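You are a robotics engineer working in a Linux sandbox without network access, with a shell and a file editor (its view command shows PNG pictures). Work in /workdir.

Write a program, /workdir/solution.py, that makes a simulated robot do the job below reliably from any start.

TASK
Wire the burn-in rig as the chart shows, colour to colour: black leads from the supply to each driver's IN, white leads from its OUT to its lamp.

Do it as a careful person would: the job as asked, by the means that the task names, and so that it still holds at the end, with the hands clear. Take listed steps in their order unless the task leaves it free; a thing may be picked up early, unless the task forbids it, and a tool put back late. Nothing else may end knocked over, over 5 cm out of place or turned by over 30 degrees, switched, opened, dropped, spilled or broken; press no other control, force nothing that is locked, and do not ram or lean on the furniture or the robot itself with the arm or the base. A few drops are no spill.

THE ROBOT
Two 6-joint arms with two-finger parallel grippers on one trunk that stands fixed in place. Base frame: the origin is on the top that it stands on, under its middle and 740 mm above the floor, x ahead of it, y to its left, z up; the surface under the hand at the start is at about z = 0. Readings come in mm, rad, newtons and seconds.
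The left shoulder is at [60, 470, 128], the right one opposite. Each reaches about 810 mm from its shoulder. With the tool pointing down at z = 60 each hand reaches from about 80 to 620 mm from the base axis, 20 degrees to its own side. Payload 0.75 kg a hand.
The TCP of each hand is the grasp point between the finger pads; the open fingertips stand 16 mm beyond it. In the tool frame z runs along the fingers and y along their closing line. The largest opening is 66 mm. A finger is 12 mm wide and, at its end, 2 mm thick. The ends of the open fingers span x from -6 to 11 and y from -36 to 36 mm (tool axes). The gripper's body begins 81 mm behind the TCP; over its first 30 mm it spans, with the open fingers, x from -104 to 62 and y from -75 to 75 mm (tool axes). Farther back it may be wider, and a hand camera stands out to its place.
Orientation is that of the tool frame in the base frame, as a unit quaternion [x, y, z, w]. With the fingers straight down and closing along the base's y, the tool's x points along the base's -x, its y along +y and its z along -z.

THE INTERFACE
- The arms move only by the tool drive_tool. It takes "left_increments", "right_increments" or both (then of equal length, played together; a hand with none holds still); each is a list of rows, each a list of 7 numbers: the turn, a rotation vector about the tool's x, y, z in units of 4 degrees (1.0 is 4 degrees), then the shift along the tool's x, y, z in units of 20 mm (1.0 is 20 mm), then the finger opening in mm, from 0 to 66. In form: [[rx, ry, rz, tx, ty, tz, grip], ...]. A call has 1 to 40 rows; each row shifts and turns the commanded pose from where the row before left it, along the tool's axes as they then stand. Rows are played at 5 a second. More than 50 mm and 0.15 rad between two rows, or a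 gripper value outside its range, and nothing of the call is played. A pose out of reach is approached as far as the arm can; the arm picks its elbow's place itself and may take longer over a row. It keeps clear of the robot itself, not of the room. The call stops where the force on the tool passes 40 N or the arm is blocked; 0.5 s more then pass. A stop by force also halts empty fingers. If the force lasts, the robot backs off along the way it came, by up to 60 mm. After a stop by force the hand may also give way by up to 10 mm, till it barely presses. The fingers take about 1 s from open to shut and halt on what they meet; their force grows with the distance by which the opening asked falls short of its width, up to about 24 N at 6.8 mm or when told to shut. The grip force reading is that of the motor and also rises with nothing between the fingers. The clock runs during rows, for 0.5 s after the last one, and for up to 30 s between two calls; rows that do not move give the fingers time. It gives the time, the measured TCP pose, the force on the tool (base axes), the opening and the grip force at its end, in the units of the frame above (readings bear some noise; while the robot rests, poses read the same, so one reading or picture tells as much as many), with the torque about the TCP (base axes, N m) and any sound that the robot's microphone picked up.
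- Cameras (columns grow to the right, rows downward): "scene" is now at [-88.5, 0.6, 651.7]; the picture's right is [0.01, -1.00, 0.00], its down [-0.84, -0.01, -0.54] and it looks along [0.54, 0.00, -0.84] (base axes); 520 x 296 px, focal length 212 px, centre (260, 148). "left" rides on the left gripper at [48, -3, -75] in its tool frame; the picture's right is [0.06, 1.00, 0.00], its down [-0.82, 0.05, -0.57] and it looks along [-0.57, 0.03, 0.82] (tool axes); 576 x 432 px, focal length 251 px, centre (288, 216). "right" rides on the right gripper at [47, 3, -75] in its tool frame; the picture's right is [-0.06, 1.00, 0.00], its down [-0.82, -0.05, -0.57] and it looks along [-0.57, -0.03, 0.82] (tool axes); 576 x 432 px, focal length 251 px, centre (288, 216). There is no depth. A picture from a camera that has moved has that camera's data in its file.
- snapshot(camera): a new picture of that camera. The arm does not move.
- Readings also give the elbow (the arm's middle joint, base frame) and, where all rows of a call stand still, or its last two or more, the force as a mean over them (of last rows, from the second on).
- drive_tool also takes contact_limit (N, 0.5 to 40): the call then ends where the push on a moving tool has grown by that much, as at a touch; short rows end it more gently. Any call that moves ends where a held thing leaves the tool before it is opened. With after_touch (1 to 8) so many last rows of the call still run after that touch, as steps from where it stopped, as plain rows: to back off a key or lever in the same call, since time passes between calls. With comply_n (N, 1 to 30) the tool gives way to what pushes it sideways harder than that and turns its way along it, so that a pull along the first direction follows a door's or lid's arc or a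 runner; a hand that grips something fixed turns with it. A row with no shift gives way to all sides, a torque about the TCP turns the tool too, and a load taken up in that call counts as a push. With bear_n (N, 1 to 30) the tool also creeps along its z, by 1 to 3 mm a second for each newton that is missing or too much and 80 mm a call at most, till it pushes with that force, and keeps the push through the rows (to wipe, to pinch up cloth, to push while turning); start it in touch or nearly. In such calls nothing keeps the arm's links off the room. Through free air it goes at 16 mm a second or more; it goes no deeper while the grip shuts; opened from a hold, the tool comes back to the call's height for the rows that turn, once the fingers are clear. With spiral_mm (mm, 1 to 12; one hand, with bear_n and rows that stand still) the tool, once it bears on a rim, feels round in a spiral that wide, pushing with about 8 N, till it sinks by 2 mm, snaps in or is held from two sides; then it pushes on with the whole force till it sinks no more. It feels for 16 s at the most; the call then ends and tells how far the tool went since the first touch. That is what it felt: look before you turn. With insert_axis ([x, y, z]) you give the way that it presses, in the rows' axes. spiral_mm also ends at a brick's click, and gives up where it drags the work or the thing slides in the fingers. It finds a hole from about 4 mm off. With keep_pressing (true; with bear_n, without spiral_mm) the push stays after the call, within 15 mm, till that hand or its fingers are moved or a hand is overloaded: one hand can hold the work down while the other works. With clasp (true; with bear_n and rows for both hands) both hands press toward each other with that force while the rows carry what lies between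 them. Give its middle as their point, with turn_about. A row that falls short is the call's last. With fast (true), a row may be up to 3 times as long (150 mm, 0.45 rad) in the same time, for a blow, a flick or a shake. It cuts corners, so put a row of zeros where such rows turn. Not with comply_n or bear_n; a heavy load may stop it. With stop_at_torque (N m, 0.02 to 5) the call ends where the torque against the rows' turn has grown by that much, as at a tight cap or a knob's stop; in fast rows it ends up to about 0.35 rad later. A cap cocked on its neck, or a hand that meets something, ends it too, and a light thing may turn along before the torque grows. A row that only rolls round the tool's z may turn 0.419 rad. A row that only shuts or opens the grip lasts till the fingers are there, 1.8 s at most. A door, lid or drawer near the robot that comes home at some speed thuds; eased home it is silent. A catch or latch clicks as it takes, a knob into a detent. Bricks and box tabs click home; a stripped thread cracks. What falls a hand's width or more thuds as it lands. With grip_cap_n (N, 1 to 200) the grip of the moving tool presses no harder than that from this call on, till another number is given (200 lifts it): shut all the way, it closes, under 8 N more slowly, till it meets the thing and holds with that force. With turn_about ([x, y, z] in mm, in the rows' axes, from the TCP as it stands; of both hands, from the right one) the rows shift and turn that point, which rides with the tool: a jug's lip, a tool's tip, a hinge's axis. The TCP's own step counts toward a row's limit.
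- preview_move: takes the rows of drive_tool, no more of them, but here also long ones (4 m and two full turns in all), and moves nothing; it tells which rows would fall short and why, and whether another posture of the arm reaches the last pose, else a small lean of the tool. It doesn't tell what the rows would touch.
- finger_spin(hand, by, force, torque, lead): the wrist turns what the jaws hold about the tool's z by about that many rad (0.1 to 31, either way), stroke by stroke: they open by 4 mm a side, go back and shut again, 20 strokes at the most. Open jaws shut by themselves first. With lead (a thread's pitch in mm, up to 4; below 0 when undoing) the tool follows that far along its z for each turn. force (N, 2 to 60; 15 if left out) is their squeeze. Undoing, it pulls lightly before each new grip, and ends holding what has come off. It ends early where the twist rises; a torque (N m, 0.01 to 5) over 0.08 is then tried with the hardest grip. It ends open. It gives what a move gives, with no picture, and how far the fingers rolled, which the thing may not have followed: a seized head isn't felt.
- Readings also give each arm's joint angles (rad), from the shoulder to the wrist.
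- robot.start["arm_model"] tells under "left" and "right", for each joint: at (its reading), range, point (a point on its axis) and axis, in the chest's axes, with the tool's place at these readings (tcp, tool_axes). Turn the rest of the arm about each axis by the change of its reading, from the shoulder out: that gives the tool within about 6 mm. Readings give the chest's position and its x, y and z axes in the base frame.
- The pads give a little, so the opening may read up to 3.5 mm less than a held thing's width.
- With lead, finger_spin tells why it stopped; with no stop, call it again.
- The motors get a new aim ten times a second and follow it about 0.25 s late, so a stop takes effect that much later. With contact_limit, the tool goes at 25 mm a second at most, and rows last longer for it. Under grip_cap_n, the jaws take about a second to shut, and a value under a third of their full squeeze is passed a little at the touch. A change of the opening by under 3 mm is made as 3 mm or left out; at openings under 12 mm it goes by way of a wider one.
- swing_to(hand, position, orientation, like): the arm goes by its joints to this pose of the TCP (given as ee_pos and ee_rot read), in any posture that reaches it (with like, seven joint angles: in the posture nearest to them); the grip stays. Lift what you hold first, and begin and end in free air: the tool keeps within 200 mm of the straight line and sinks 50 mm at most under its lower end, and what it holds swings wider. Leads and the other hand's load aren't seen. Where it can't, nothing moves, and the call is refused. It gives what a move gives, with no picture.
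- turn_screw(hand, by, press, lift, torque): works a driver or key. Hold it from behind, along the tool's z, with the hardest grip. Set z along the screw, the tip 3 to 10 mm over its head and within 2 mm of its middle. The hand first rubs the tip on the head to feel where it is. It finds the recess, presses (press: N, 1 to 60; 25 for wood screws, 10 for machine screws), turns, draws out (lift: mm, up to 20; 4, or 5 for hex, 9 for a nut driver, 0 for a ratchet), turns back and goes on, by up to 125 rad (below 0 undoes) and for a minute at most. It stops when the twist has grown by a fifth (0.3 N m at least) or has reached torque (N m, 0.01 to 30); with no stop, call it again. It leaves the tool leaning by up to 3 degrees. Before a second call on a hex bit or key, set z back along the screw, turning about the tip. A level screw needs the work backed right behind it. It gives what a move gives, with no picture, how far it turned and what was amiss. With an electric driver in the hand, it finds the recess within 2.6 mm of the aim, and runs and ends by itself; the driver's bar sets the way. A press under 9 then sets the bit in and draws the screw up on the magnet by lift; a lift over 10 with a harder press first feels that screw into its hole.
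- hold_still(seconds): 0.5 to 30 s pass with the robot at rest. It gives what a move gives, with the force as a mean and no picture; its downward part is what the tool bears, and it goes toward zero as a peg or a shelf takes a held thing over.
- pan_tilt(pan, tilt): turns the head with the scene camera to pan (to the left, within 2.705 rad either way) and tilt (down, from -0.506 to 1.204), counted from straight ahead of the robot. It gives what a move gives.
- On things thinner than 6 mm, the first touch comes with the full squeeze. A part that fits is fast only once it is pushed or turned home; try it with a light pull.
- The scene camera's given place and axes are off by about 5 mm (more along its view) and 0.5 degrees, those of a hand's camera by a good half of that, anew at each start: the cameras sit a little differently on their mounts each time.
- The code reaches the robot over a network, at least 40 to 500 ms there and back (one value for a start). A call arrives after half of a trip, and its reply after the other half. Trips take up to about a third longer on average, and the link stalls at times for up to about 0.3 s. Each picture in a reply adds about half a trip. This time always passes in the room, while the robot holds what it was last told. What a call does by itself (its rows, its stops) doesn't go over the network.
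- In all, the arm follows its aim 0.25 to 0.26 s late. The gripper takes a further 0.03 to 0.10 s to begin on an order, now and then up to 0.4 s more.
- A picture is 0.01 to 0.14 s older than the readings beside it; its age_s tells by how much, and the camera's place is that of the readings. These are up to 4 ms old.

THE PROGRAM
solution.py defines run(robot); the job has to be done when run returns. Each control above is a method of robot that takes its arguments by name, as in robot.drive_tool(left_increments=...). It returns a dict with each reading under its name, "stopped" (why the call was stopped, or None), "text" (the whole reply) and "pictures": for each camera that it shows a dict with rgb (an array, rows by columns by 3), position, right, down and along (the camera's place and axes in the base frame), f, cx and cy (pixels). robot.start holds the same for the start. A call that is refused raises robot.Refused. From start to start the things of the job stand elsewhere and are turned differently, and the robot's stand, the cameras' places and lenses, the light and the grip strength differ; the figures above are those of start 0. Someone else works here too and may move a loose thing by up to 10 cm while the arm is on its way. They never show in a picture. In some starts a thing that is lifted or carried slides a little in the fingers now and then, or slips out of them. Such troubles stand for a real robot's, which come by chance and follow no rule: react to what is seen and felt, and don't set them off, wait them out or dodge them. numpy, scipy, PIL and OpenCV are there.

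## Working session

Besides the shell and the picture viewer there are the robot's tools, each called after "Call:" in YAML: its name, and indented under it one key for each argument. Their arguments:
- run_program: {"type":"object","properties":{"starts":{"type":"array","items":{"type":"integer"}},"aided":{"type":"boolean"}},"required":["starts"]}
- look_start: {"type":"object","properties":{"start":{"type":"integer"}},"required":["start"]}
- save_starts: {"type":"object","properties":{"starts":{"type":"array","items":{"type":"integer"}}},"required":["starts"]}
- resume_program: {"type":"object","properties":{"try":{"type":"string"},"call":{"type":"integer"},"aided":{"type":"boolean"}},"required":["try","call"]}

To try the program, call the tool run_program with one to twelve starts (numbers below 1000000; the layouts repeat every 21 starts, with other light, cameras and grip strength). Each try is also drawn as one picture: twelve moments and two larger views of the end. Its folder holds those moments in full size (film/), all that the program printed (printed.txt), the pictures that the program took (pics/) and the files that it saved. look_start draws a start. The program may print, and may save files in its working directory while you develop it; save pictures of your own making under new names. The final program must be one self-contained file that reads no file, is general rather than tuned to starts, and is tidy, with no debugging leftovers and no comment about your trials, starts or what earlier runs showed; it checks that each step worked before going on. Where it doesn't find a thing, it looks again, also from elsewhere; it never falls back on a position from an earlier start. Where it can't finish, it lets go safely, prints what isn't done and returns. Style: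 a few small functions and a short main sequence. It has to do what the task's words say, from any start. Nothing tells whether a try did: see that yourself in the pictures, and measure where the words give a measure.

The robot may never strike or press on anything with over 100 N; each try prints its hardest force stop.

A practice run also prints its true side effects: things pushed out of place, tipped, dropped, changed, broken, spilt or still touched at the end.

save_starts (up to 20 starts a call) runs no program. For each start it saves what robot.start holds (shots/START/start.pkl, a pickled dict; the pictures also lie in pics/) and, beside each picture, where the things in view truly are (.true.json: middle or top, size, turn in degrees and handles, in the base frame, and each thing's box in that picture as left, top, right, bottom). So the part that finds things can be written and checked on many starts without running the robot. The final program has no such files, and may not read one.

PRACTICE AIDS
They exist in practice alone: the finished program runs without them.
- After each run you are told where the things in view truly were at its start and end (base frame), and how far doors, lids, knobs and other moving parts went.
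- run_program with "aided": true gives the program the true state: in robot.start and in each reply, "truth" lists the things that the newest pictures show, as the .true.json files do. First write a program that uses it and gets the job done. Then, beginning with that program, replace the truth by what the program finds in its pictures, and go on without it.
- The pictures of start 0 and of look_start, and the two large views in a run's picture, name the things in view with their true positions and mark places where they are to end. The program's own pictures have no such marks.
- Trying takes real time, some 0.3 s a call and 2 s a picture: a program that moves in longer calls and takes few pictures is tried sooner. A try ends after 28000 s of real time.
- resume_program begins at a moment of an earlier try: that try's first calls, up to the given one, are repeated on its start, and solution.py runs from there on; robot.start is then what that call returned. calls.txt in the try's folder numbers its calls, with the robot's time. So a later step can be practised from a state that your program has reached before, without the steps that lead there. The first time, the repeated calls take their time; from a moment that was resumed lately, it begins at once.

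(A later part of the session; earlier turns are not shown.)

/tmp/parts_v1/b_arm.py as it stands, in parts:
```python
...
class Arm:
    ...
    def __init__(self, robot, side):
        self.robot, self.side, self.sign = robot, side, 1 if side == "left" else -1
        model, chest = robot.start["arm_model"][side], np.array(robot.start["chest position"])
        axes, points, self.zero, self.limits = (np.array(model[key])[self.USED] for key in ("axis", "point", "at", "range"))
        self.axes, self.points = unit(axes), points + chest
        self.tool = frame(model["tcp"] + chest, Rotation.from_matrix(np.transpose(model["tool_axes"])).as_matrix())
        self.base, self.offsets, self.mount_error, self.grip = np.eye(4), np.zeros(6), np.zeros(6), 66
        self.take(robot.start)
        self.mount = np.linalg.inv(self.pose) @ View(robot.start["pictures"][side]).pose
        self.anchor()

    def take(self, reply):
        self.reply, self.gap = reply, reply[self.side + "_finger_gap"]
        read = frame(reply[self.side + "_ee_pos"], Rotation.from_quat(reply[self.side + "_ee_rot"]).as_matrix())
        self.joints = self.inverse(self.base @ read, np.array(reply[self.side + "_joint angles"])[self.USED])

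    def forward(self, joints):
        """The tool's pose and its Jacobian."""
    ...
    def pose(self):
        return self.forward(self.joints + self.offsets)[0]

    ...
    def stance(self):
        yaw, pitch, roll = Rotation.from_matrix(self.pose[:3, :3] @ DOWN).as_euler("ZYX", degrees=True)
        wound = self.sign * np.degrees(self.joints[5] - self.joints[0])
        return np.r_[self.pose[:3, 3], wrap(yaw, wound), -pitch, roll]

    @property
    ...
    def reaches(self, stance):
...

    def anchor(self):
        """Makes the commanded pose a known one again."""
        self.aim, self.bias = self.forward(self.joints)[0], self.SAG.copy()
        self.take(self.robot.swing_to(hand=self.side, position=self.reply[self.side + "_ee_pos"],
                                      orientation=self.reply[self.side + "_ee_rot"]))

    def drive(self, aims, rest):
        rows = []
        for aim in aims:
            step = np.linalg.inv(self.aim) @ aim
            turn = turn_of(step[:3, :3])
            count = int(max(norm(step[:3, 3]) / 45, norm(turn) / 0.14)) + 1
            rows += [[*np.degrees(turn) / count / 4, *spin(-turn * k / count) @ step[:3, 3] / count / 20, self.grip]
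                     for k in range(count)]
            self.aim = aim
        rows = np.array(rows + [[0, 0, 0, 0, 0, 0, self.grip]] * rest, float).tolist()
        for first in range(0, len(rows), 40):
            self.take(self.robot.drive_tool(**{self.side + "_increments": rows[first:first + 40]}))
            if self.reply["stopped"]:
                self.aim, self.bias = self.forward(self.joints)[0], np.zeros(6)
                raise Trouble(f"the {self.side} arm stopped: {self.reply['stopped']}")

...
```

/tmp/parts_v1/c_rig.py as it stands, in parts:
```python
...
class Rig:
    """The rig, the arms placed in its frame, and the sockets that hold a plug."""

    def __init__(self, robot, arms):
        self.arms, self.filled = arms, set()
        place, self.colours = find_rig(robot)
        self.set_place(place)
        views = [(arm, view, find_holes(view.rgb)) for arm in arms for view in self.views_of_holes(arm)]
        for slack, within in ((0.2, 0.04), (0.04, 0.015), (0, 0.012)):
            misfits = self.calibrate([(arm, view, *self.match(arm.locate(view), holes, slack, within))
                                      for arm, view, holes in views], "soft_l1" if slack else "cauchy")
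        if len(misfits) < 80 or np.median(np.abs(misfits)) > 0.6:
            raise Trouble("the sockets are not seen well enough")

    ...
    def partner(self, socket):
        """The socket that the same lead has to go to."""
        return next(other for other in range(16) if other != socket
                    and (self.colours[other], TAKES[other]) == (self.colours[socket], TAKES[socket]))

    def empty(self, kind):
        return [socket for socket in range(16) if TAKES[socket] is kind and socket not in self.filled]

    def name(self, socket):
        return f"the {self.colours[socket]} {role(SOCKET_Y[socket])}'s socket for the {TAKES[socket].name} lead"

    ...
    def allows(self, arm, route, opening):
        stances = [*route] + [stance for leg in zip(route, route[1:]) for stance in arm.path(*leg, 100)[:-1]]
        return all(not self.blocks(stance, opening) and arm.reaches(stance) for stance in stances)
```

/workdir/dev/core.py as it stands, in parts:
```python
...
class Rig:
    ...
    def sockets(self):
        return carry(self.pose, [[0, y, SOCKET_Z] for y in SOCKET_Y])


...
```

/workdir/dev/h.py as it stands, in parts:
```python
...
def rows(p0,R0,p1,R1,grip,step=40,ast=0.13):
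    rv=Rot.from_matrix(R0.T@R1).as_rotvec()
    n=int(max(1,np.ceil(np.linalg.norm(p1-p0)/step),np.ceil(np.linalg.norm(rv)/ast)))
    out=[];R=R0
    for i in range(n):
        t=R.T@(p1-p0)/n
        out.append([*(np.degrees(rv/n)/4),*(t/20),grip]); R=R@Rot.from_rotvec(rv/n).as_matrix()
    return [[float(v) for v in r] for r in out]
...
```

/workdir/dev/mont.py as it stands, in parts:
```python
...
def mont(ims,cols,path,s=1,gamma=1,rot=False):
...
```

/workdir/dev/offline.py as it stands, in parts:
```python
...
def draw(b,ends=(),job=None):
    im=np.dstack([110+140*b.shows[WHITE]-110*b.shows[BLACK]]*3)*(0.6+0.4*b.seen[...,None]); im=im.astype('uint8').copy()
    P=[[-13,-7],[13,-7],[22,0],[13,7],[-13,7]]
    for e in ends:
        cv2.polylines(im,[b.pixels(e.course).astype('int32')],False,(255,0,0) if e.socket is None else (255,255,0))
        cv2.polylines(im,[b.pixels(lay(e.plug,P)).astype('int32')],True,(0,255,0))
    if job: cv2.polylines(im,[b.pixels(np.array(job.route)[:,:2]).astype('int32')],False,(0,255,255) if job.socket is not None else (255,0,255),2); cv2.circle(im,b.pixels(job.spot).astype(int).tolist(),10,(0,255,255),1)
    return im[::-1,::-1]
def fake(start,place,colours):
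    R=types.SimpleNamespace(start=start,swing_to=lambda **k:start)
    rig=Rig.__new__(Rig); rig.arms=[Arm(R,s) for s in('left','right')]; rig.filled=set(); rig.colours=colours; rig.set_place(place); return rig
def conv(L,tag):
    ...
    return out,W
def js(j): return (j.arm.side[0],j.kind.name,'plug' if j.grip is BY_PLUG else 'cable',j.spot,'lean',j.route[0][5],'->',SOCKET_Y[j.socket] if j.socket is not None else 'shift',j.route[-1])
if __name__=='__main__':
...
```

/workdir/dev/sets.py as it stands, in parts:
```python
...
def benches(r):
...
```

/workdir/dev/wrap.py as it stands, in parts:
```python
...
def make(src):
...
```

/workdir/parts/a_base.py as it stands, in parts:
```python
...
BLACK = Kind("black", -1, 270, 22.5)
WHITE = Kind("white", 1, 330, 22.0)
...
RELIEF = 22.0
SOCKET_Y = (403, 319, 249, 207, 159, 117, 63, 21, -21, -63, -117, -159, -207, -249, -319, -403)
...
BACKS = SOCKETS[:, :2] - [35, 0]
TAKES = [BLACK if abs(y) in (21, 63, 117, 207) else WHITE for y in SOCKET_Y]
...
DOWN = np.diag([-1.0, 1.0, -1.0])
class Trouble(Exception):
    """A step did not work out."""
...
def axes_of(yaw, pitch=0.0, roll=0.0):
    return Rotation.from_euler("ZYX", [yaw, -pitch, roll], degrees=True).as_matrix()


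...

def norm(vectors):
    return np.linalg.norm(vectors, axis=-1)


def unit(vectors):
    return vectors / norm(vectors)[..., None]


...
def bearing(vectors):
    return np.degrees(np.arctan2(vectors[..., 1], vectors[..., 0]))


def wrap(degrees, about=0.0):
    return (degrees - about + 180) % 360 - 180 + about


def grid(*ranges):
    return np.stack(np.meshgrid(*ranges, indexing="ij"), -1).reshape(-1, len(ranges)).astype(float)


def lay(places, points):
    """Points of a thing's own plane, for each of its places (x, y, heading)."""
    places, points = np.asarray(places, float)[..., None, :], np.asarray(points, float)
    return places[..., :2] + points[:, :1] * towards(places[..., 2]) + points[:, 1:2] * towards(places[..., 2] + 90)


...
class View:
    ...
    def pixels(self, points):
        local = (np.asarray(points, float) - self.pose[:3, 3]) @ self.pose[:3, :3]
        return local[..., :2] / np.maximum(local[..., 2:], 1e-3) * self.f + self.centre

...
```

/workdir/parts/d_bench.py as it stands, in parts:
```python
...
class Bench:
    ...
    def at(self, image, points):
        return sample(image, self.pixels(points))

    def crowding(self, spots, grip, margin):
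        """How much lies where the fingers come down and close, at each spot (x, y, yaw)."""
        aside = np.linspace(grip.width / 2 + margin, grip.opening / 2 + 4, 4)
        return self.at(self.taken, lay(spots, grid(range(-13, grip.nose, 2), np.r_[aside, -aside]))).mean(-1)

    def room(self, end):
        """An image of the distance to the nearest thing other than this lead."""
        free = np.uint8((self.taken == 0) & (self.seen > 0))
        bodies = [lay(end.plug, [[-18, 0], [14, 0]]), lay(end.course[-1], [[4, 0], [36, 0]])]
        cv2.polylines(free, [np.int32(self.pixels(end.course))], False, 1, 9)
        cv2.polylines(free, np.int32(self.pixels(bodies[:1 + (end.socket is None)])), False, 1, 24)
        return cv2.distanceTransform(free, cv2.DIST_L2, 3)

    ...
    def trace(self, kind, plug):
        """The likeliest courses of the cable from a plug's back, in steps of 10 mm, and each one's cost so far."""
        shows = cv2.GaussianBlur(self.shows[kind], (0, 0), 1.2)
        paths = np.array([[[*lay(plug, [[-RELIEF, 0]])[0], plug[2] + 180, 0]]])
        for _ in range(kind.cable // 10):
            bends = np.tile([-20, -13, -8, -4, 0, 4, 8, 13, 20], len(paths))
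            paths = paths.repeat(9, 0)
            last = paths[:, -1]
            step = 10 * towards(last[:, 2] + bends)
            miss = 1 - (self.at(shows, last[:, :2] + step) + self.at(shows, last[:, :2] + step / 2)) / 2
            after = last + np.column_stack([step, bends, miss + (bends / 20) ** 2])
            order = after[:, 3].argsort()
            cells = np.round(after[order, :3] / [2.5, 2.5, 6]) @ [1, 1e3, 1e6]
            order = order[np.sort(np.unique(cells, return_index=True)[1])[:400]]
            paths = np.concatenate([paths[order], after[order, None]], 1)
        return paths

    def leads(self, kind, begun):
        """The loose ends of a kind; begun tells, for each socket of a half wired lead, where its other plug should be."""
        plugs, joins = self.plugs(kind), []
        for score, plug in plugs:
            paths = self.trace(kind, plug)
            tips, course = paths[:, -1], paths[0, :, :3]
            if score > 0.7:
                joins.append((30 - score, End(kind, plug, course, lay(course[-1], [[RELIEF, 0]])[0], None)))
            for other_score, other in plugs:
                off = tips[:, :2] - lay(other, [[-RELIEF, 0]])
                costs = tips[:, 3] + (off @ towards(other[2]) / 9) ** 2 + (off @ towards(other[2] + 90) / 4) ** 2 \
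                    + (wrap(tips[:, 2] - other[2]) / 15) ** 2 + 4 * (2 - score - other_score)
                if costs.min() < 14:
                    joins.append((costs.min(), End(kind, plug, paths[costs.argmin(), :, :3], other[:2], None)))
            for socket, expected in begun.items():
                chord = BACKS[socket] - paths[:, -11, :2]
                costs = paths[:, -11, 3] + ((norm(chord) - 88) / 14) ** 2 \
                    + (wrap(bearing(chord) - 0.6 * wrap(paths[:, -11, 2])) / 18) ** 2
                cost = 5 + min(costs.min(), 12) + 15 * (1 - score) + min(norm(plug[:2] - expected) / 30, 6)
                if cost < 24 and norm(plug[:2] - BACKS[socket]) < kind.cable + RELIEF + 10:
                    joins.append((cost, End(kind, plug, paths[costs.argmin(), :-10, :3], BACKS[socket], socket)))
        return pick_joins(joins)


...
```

View /workdir/dev/m0.png

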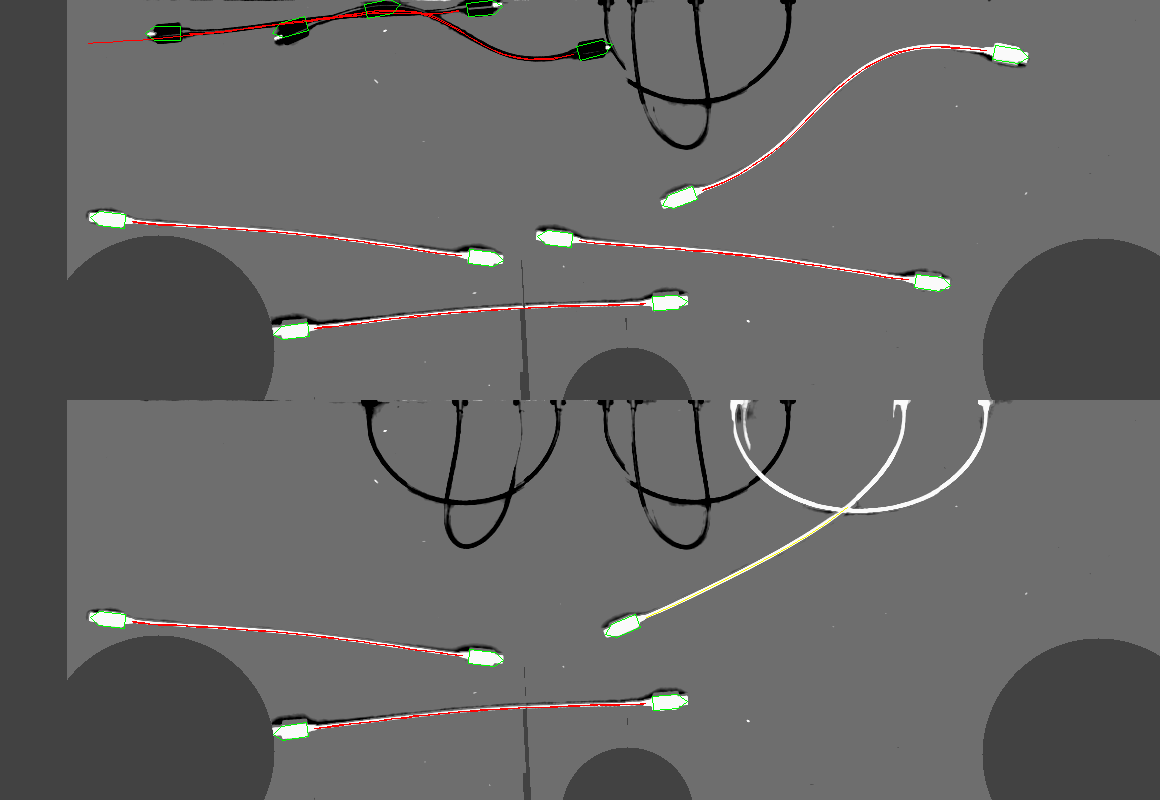

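```bash
cd /workdir; python3 - <<'E'
s=open('parts/d_bench.py').read()
s=s.replace("shows = cv2.GaussianBlur(self.shows[kind], (0, 0), 1.2)","shows = np.minimum(1.3 * cv2.GaussianBlur(self.shows[kind], (0, 0), 1.2), 1)")
s=s.replace("cost = 5 + min(costs.min(), 12)","cost = 6 + min(costs.min(), 11)").replace("if cost < 24 and","if cost < 28 and")
open('parts/d_bench.py','w').write(s)

s=open('parts/c_rig.py').read()
s=s.replace('''    """The rig, the arms placed in its frame, and the sockets that hold a plug."""
''','''    """The rig, the arms placed in its frame, the sockets that hold a plug, and where their other plugs were left."""
''').replace("self.arms, self.filled = arms, set()","self.arms, self.filled, self.left_at = arms, set(), {}")
s=s.replace('''    def name(self, socket):''','''    def begun(self, kind):
        """The sockets of half wired leads, each with the place where the other plug should be."""
        return {socket: self.left_at.get(socket, BACKS[socket]) for socket in map(self.partner, self.empty(kind))
                if socket in self.filled}

    def in_loops(self, points, sockets):
        """From 0 to 1: whether points lie among the loops that the leads of these sockets make."""
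        inside = np.zeros(points.shape[:-1])
        for socket in sockets:
            low, high = sorted([SOCKET_Y[socket], SOCKET_Y[self.partner(socket)]])
            depth = 45 + (TAKES[socket].cable - 0.75 * (high - low)) / 2
            margin = np.min([points[..., 0] + depth, points[..., 1] - low, high - points[..., 1]], 0)
            inside = np.maximum(inside, np.clip(1 + margin / 35, 0, 1))
        return inside

    @property
    def wired(self):
        return [socket for socket in self.filled if self.partner(socket) in self.filled]

    def name(self, socket):''')
open('parts/c_rig.py','w').write(s)
E
cat > parts/f_plan.py <<'E'


# What to do next

Grip = namedtuple("Grip", "width opening height nose")
BY_PLUG, BY_CABLE = Grip(14, 24, 1.0, 20), Grip(4, 14, -0.7, 6)
Job = namedtuple("Job", "arm end grip spot route socket leaves")
CARRY_HEIGHT = 70


def excess(value):
    return np.clip(value, 0, None)


def grasp_at(spot, grip, lean):
    """The stance that has the fingertips astride a spot (x, y, yaw), the lower one at the grip's height."""
    tips = np.r_[spot[:2], grip.height + (grip.width / 2 + 1) * abs(np.sin(np.radians(lean)))]
    return np.r_[tips + axes_of(spot[2], 0, lean) @ [-2, 0, 16], spot[2], 0, lean]


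def lifted(stance, height=CARRY_HEIGHT):
    return np.r_[stance[:2], height, stance[3:]]


def unwound(plugs, fars, goals):
    """The headings of plugs, counted so that turning them to zero on the way to the goals puts no loop in the cable."""
    return wrap(plugs[..., 2], wrap(bearing(plugs[..., :2] - fars), bearing(goals - fars)))


def pointing_away(places, fars):
    return np.concatenate([places, bearing(places - fars)[..., None]], -1)


def trailed(kind, fars, socket):
    """Where the far plugs of leads come to lie when the near ones go into the socket."""
    chord, length = fars - BACKS[socket], kind.cable + RELIEF
    return BACKS[socket] + unit(chord) * np.clip(norm(chord), 0.8 * length, 0.97 * length)[..., None]


class Choice:
    """The ways to go on with one loose end of a lead, given the sockets open to it and what each would cost."""

    def __init__(self, rig, bench, end, sockets, tried):
        self.rig, self.bench, self.end, self.sockets, self.tried = rig, bench, end, sockets, tried
        self.room, self.length = bench.room(end), end.kind.cable + RELIEF

    def worn(self, spot, to_socket):
        return 2.5 * sum(norm((job.spot - spot)[:2]) < 15 and to_socket == (job.socket is not None) for job in self.tried)

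    def awkwardness(self, plugs, fars, socket):
        """How badly plugs (x, y, heading) would lie for the arm that is to take them to the socket."""
        rig, arm = self.rig, self.rig.arms[SOCKET_Y[socket] < 0]
        reach, from_mast = norm(plugs[..., :2] - arm.foot), plugs[..., :2] - rig.mast
        wrist = arm.swivel(plugs) + arm.sign * unwound(plugs, fars, BACKS[socket])
        beyond = [(plugs[..., 0] + 60) / 20, (reach - 545) / 20, (195 - reach) / 20, (145 - norm(from_mast)) / 20,
                  (abs(from_mast[..., 1]) - 500) / 8, (40 - from_mast[..., 0]) / 15, (abs(wrist) - 150) / 20]
        free = self.bench.at(self.room, lay(plugs, [[-8, 0], [12, 0]])).min(-1)
        return 2 * np.sqrt(excess(beyond)).sum(0) + excess(30 - free) / 7 + 2 * rig.in_loops(plugs, rig.wired)

    def sequel(self, plugs, fars, socket):
        """The cost of what follows when these plugs go into the socket: a cable that curls, a far plug that lies ill."""
        if self.end.socket is not None:
            return 0
        back, after = BACKS[socket], trailed(self.end.kind, fars, socket)
        heading = 180 + 1.3 * wrap(bearing(after - back) - 180)
        nearest = norm(np.linspace(plugs[..., :2], back + 0 * fars, 7) - fars).min(0)
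        return self.awkwardness(np.concatenate([after, heading[..., None]], -1), back, self.rig.partner(socket)) \
            + 15 * excess(0.72 - norm(fars - back) / self.length) + excess(90 - nearest) / 30 \
            + norm(after - fars) / 250 + norm(plugs[..., :2] - back) / 500

    def options(self):
        """Pairs of a cost and of the jobs that go with it."""
        end = self.end
        for socket, cost in self.sockets.items():
            among_loops = self.rig.in_loops(end.plug, self.rig.wired)
            yield cost + self.sequel(end.plug, end.far, socket) + among_loops + self.worn(end.plug, True), self.carry(socket)
        for arm in self.rig.arms:
            if norm(end.course[:12, :2] - arm.foot).min() < 580:
                cost, places = self.better_places(arm)
                yield cost + 2.5 + self.worn(end.plug, False), self.shift(arm, places)

    def carry(self, socket):
        """A job that takes the plug straight to the socket, if there is a way."""
        end, y = self.end, SOCKET_Y[socket]
        spot = np.r_[end.plug[:2], unwound(end.plug, end.far, BACKS[socket])]
        if self.bench.crowding(spot, BY_PLUG, 6) > 0.12:
            return
        arms = sorted(self.rig.arms, key=lambda arm: -arm.sign * y)
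        for lean, arm, roll in product((0, 6, -6, 11, -11), arms, (0, 15, 25) if end.kind is BLACK else [0]):
            grasp, front = grasp_at(spot, BY_PLUG, lean), np.array([-75, y, CARRY_HEIGHT, 0, 0, -arm.sign * roll])
            slackened = lifted(grasp) + (front - lifted(grasp)) * [0.3, 0.3, 0, 0, 0, 1]
            route = [grasp, lifted(grasp), slackened, front]
            if arm.reaches(np.r_[-5, y, 47, front[3:]]) and self.rig.allows(arm, route, BY_PLUG.opening):
                yield Job(arm, end, BY_PLUG, spot, route, socket, trailed(end.kind, end.far, socket))
                return

    def better_places(self, arm):
        """Places for the plug that would make the lead easier to wire, the best first, and the cost of the best."""
        end, loose = self.end, self.end.socket is None
        moves = grid(range(-300, 301, 20), range(-300, 301, 20), (-30, 0, 30))
        moves = moves[(norm(moves[:, :2]) > 35) & (norm(moves[:, :2]) < 305)]
        chord, before = end.plug[:2] + moves[:, :2] - end.far, wrap(bearing(end.plug[:2] - end.far), end.plug[2])
        plugs = np.column_stack([end.far + chord, wrap(bearing(chord), before) + moves[:, 2]])
        span, reach = norm(chord) / (self.length + RELIEF * loose), norm(plugs[:, :2] - arm.foot)
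        fars = end.far + chord * (excess(1 - 0.98 / span) * loose)[:, None]
        orders = [(plugs, fars), (pointing_away(fars, plugs[:, :2]), plugs[:, :2])][:1 + loose]
        costs = np.min([cost + self.awkwardness(*order, socket) + self.sequel(*order, socket)
                        for order in orders for socket, cost in self.sockets.items()], 0)
        costs += norm(moves[:, :2]) / 200 + abs(moves[:, 2]) / 100 + abs(plugs[:, 2] - end.plug[2]) / 120 \
            + 5 * excess(0.88 - span) + 200 * excess(span - 0.93) * (not loose) + excess(reach - 555) + excess(190 - reach)
        return costs.min(), plugs[np.argsort(costs)[:60]]

    def holds(self, arm):
        """Grips, spots (x, y, yaw) and leans by which the arm might pinch this end of the lead, the best first."""
        holds = []
        for steps, spot in [(0, self.end.plug), *list(enumerate(self.end.course))[1:14]]:
            grip, swivel = BY_CABLE if steps else BY_PLUG, arm.swivel(spot)
            cost = 20 * self.bench.crowding(spot, grip, 4) + abs(steps - 2) / 5 + self.worn(spot, False)
            for lean, turn in product((0, 12, -12, 22, -22, 32, -32), (0, 180, -180, 360, -360)):
                yaw = wrap(spot[2]) + turn
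                if abs(swivel + arm.sign * yaw) < 170:
                    strain = abs(lean) / (10 if steps else 25) + abs(swivel + arm.sign * yaw) / 300
                    holds.append((cost + strain, grip, np.r_[spot[:2], yaw], lean))
        return [hold[1:] for hold in sorted(holds, key=lambda hold: hold[0]) if hold[0] < 7]

    def shift(self, arm, places):
        """Jobs that pinch this end of the lead and lay it down with its plug at one of the places."""
        plug, offered = self.end.plug, []
        for grip, spot, lean in self.holds(arm):
            grasp = grasp_at(spot, grip, lean)
            if len(offered) > 2 or any(norm(spot[:2] - other) < 15 for other in offered) \
                    or not self.rig.allows(arm, [grasp, lifted(grasp)], grip.opening):
                continue
            for place in places:
                turn = place[2] - plug[2]
                moved = np.r_[lay([*place[:2], turn], [spot[:2] - plug[:2]])[0], spot[2] + turn]
                goal = lifted(grasp_at(moved, grip, 0), grip.height + 19)
                route = [grasp, lifted(grasp), lifted(goal), goal]
                if self.rig.allows(arm, route[1:], grip.opening):
                    offered.append(spot[:2])
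                    yield Job(arm, self.end, grip, spot, route, None, place[:2])
                    break


def open_sockets(rig, end, ends):
    """The sockets that an end may go to, with a cost for each. Half wired leads come first, then the black ones.
    The leftmost leads go to the left, those near the rig go early, and no loop should come to lie on other plugs."""
    if end.socket is not None:
        return {rig.partner(end.socket): -30}
    others = [other for other in ends if norm(other.plug[:2] - end.plug[:2]) > 1 and norm(other.plug[:2] - end.far) > 1]
    aside = np.array([other.plug[1] + other.far[1] for other in others if other.kind is end.kind and other.socket is None])
    fresh, costs = [socket for socket in rig.empty(end.kind) if rig.partner(socket) not in rig.filled], {}
    for socket in fresh:
        side = np.sign(SOCKET_Y[socket])
        if sum((aside - end.plug[1] - end.far[1]) * side > 0) < sum(SOCKET_Y[own] * side > 0 for own in fresh):
            covered = sum(rig.in_loops(other.plug, [socket]) for other in others)
            costs[socket] = 0.8 * covered - (end.plug[0] + end.far[0]) / 300 + 12 * (end.kind is WHITE)
    return costs


def jobs(rig, bench, tried):
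    """Things to do, the best first. No lead is begun while another of its kind is half wired."""
    ends = [end for kind in (BLACK, WHITE) if rig.empty(kind) for end in bench.leads(kind, rig.begun(kind))[:len(rig.empty(kind))]]
    options = [option for end in ends if (sockets := open_sockets(rig, end, ends))
               for option in Choice(rig, bench, end, sockets, tried).options()]
    for _, offers in sorted(options, key=lambda option: option[0]):
        yield from (job for job in offers if job.socket is None or job.end.socket is not None or not rig.begun(job.end.kind))
E
python3 - <<'E'
s=open('/workdir/parts/b_arm.py').read()
s=s.replace('''        yaw, pitch, roll = Rotation.from_matrix(self.pose[:3, :3] @ DOWN).as_euler("ZYX", degrees=True)
        wound = self.sign * np.degrees(self.joints[5] - self.joints[0])
        return np.r_[self.pose[:3, 3], wrap(yaw, wound), -pitch, roll]
''','''        return stance_of(self.pose, self.sign * np.degrees(self.joints[5] - self.joints[0]))
''')
s=s.replace('''        self.aim, self.bias = self.forward(self.joints)[0], self.SAG.copy()
        self.take(self.robot.swing_to(hand=self.side, position=self.reply[self.side + "_ee_pos"],
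                                      orientation=self.reply[self.side + "_ee_rot"]))
''','''        aim, place = self.forward(self.joints)[0], self.reply[self.side + "_ee_pos"]
        self.order("swing_to", hand=self.side, position=place, orientation=self.reply[self.side + "_ee_rot"])
        self.aim, self.bias = aim, self.SAG.copy()
''')
s=s.replace('''    def anchor(self):''','''    def order(self, control, **arguments):
        try:
            self.take(getattr(self.robot, control)(**arguments))
        except self.robot.Refused as refusal:
            raise Trouble(f"the {self.side} arm refused: {refusal}") from refusal
        self.heard += str(self.reply.get("heard"))

    def anchor(self):''')
s=s.replace('''self.take(self.robot.drive_tool(**{self.side + "_increments": rows[first:first + 40]}))''','''self.order("drive_tool", **{self.side + "_increments": rows[first:first + 40]})''')
s=s.replace('''self.base, self.offsets, self.mount_error, self.grip = np.eye(4), np.zeros(6), np.zeros(6), 66''','''self.base, self.offsets, self.mount_error = np.eye(4), np.zeros(6), np.zeros(6)
        self.grip, self.heard = 66, ""''')
open('/workdir/parts/b_arm.py','w').write(s)
s=open('/workdir/parts/a_base.py').read()
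s=s.replace('''def norm(vectors):''','''def stance_of(pose, about=0.0):
    yaw, pitch, roll = Rotation.from_matrix(pose[:3, :3] @ DOWN).as_euler("ZYX", degrees=True)
    return np.r_[pose[:3, 3], wrap(yaw, about), -pitch, roll]


def norm(vectors):''').rstrip('\n')+'\n'
open('/workdir/parts/a_base.py','w').write(s)
s=open('/workdir/dev/offline.py').read()
s=s.replace("swing_to=lambda **k:start)","swing_to=lambda **k:start,Refused=KeyError)").replace("rig.filled=set();","rig.filled=set(); rig.left_at={};").replace("j.kind.name","j.end.kind.name")
open('/workdir/dev/offline.py','w').write(s)
E
cat > dev/t10.py <<'E'
from sets import *
ims=[]
for a in sys.argv[1:]:
    r,cs=a.split(':'); cs=[int(c) for c in cs.split(',')]
    for d,b,rig in benches(r):
        if d['n'] in cs:
            t=time.time(); G=jobs(rig,b,[]); j=next(G,None); print(r,d['n'],*(js(j) if j else []),'%.1f'%(time.time()-t))
            im=draw(b,[j.end] if j else [],j)[::-1,::-1].copy()
            if j: cv2.circle(im,b.pixels(j.leaves).astype(int).tolist(),8,(255,128,0),-1)
            ims.append(im[::-1,::-1][:430,100:-100])
mont(ims,3,'dev/m0.png',0.44)
E
python3 dev/t10.py 018_start0:1,2,4,5,6 018_start3:1,3,5,6,20 018_start12:1,3,5,7,8,10,13,15,21,24,25
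```

```text
018_start0 1 l black plug [-37.3  38.8  68.6] lean -11.0 -> -63 [-75 -63  70   0   0 -15] 3.2
018_start0 2 r black plug [-131.6 -269.1  -89.5] lean 0.0 -> -207 [ -75 -207   70    0    0    0] 2.1
018_start0 4 r black plug [-130.9 -267.8  -89.2] lean 0.0 -> -207 [ -75 -207   70    0    0    0] 1.4
018_start0 5 r black plug [-131.9 -268.8  -89.8] lean 0.0 -> -207 [ -75 -207   70    0    0    0] 1.4
018_start0 6 r black plug [-131.  -268.6  -89.2] lean 0.0 -> -207 [ -75 -207   70    0    0    0] 1.6
018_start3 1 r black plug [-102.9  -42.1   88.9] lean 0.0 -> -63 [-75 -63  70   0   0   0] 1.9
018_start3 3 r black plug [-102.8  -42.5   88.5] lean 0.0 -> -63 [-75 -63  70   0   0   0] 2.0
018_start3 5 r black cable [ -43.7 -361.    97.7] lean 0.0 -> shift [ -76.3 -442.6   18.3   87.4    0.     0. ] 2.1
018_start3 6 r black cable [-56.8 -82.2 -79.4] lean 22.0 -> shift [ -76.3 -222.1   18.3   78.4    0.     0. ] 3.0
018_start3 20 l black cable [-147.3   79.4 -128.8] lean 0.0 -> shift [-258.8  163.6   18.3   -3.3    0.     0. ] 2.3
018_start12 1 r black plug [ -62.5 -106.8   80. ] lean 0.0 -> -63 [-75 -63  70   0   0   0] 3.0
018_start12 3 r black plug [ -43.6 -287.2  -69.2] lean 6.0 -> -207 [ -75 -207   70    0    0    0] 2.1
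018_start12 5 l black cable [-25.8 137.2 -84. ] lean 22.0 -> shift [-141.8   77.5   18.3 -116.1    0.     0. ] 1.6
018_start12 7 l black cable [-58.2  36.1 -77.6] lean 0.0 -> shift [-71.2  79.1  18.3 -87.3   0.    0. ] 2.6
018_start12 8 l black cable [-71.    7.3 -58. ] lean 0.0 -> shift [-127.2   12.2   18.3 -119.5    0.     0. ] 2.6
018_start12 10 l black cable [-13.6 141.8 -84. ] lean 32.0 -> shift [-136.9   62.3   18.3 -106.3    0.     0. ] 2.1
018_start12 13 r white plug [ -55.4 -426.7  -99.1] lean 0.0 -> -403 [ -75 -403   70    0    0    0] 1.2
018_start12 15 r white plug [-283.7 -348.5  -97.1] lean -11.0 -> -319 [ -75 -319   70    0    0    0] 0.9
018_start12 21 l white plug [-220.8  468.    84. ] lean 22.0 -> shift [-141.4  446.1   20.    71.4    0.     0. ] 0.9
018_start12 24 l white cable [-326.8  243.3  -79.4] lean 0.0 -> shift [-162.8  406.3   18.3 -101.9    0.     0. ] 0.4
018_start12 25 l white plug [-356.2  291.4   -7.2] lean 22.0 -> shift [-297.9  230.3   20.    33.3    0.     0. ] 0.3
```

View /workdir/dev/m0.png

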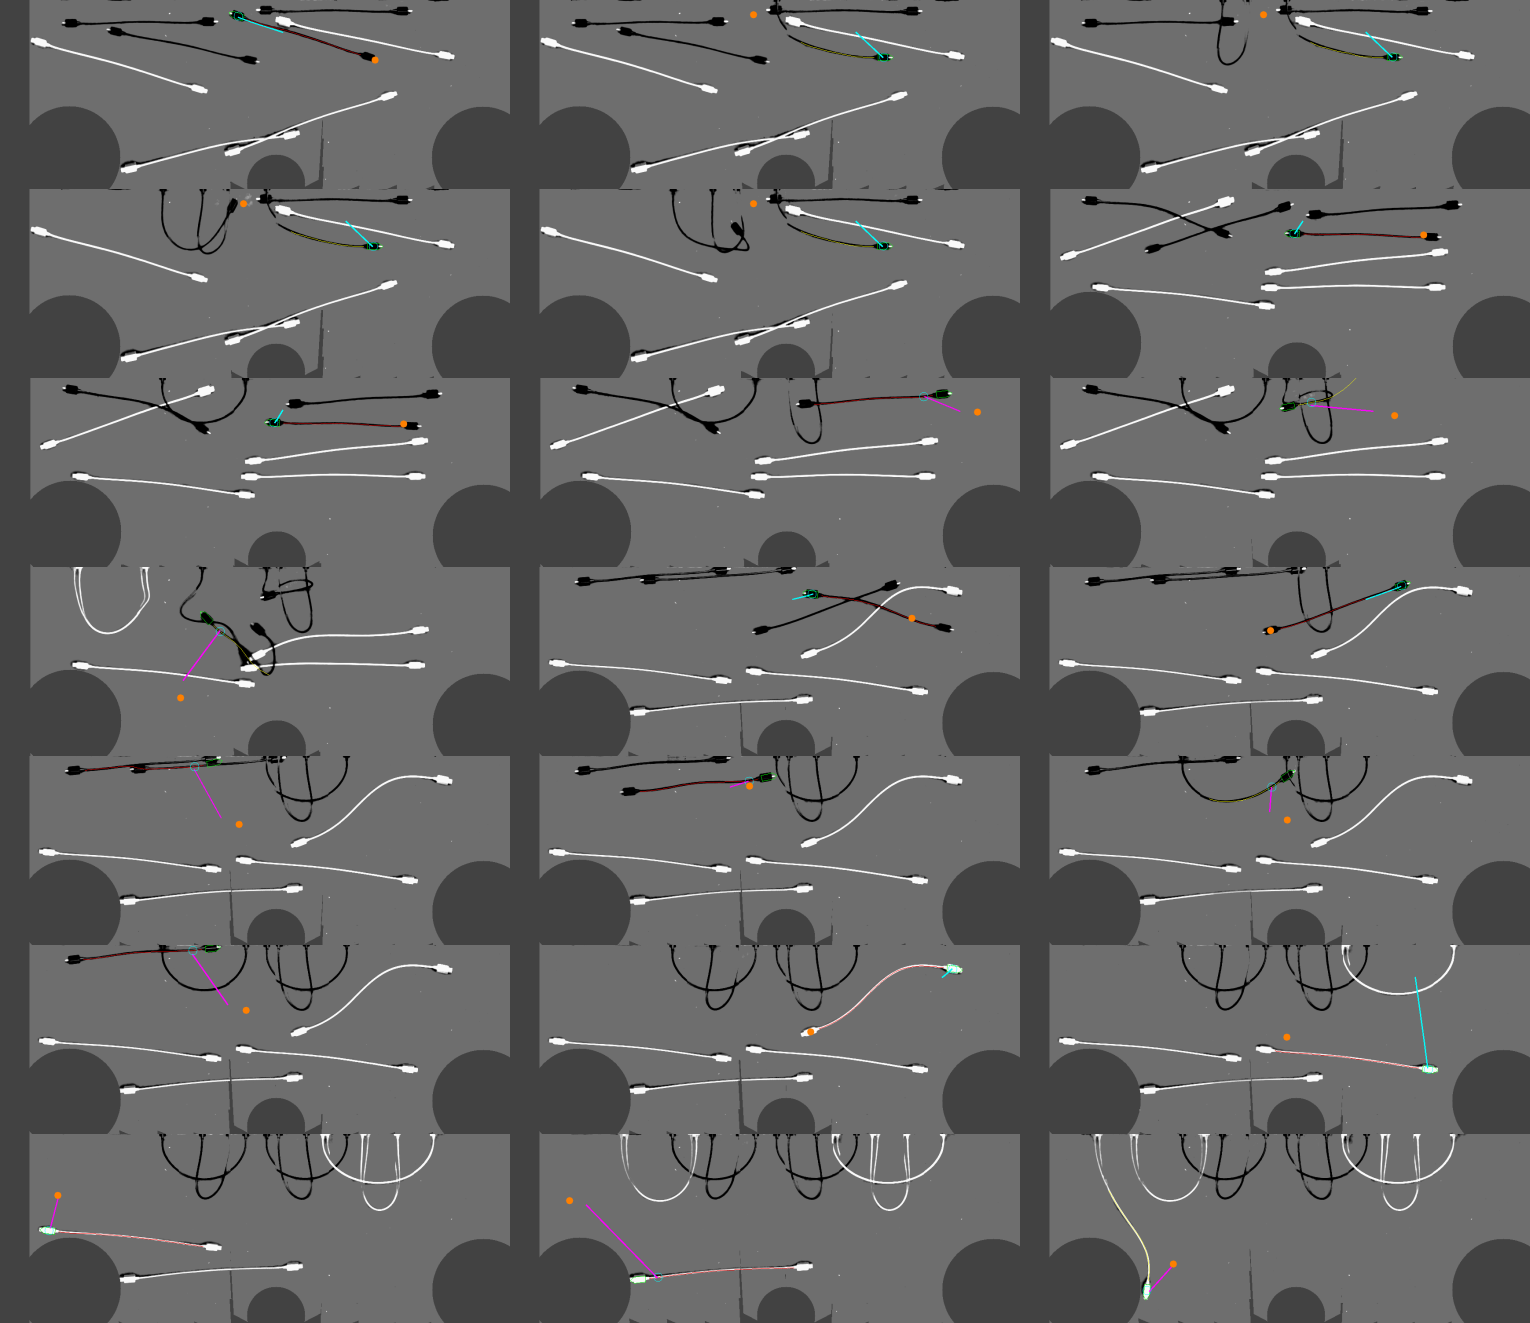

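```bash
cd /workdir; for r in 018_start0 018_start12 018_start3; do grep -B3 "^   held" runs/$r/fine.txt | grep -v "^--" | awk '{gsub(/[\[\],]/," "); if($1=="held"){print p2," -> ",p1; next} p2=p1; p1=sprintf("%s x%d y%d z%.1f lean%d gap%s fz%s",$3,$4,$5,$6,$9,$10,$13)}' ; done | sort -t z -k3 -n -r | awk 'NR<=14 || NR%6==0'
```

```text
l x-22 y245 z19.0 lean22 gap13.9 fz20.1  ->  l x-22 y245 z17.9 lean22 gap2.3 fz17.4
l x-19 y142 z19.2 lean32 gap13.5 fz18.1  ->  l x-19 y142 z16.4 lean32 gap2.9 fz13.9
l x-73 y178 z17.3 lean0 gap13.6 fz17.9  ->  l x-72 y178 z17.4 lean0 gap2.6 fz16.0
l x-131 y178 z16.8 lean0 gap13.6 fz17.5  ->  l x-131 y178 z17.3 lean0 gap2.0 fz16.5
l x-99 y94 z17.3 lean0 gap13.3 fz17.3  ->  l x-99 y94 z17.3 lean0 gap2.3 fz17.2
r x-41 y-399 z21.5 lean14 gap24.1 fz15.5  ->  r x-43 y-399 z19.9 lean14 gap13.0 fz15.5
l x-59 y104 z16.9 lean0 gap23.0 fz14.4  ->  l x-59 y103 z17.0 lean0 gap12.9 fz13.9
l x-42 y328 z16.9 lean0 gap13.0 fz14.2  ->  l x-41 y328 z16.8 lean0 gap2.0 fz13.8
l x-210 y467 z20.7 lean21 gap23.0 fz14.2  ->  l x-210 y467 z19.8 lean21 gap15.4 fz11.8
l x-355 y282 z20.4 lean21 gap23.2 fz14.1  ->  l x-355 y282 z19.3 lean21 gap12.9 fz4.7
l x-54 y416 z17.4 lean0 gap24.3 fz14.0  ->  l x-55 y416 z17.4 lean0 gap13.1 fz14.8
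l x-95 y82 z16.9 lean0 gap14.4 fz13.6  ->  l x-92 y87 z17.1 lean0 gap2.2 fz10.9
l x-272 y81 z16.8 lean0 gap23.6 fz11.7  ->  l x-273 y82 z16.7 lean0 gap12.9 fz12.0
r x-113 y-314 z18.0 lean0 gap24.1 fz11.4  ->  r x-112 y-314 z18.1 lean0 gap12.8 fz10.4
l x-82 y306 z16.8 lean0 gap24.3 fz10.3  ->  l x-83 y306 z17.0 lean0 gap12.9 fz13.4
r x-121 y-43 z14.4 lean0 gap24.0 fz7.7  ->  r x-123 y-43 z14.4 lean0 gap13.1 fz11.0
r x-278 y-346 z19.4 lean-14 gap24.5 fz4.7  ->  r x-278 y-346 z19.2 lean-14 gap14.4 fz10.3
l x-302 y-83 z18.4 lean-6 gap24.7 fz4.3  ->  l x-300 y-82 z17.7 lean-6 gap12.9 fz3.5
r x-224 y-47 z18.8 lean0 gap23.9 fz3.6  ->  r x-225 y-49 z17.7 lean0 gap12.9 fz3.4
r x-197 y-117 z15.3 lean0 gap23.9 fz3.0  ->  r x-194 y-117 z15.3 lean0 gap12.9 fz7.8
```

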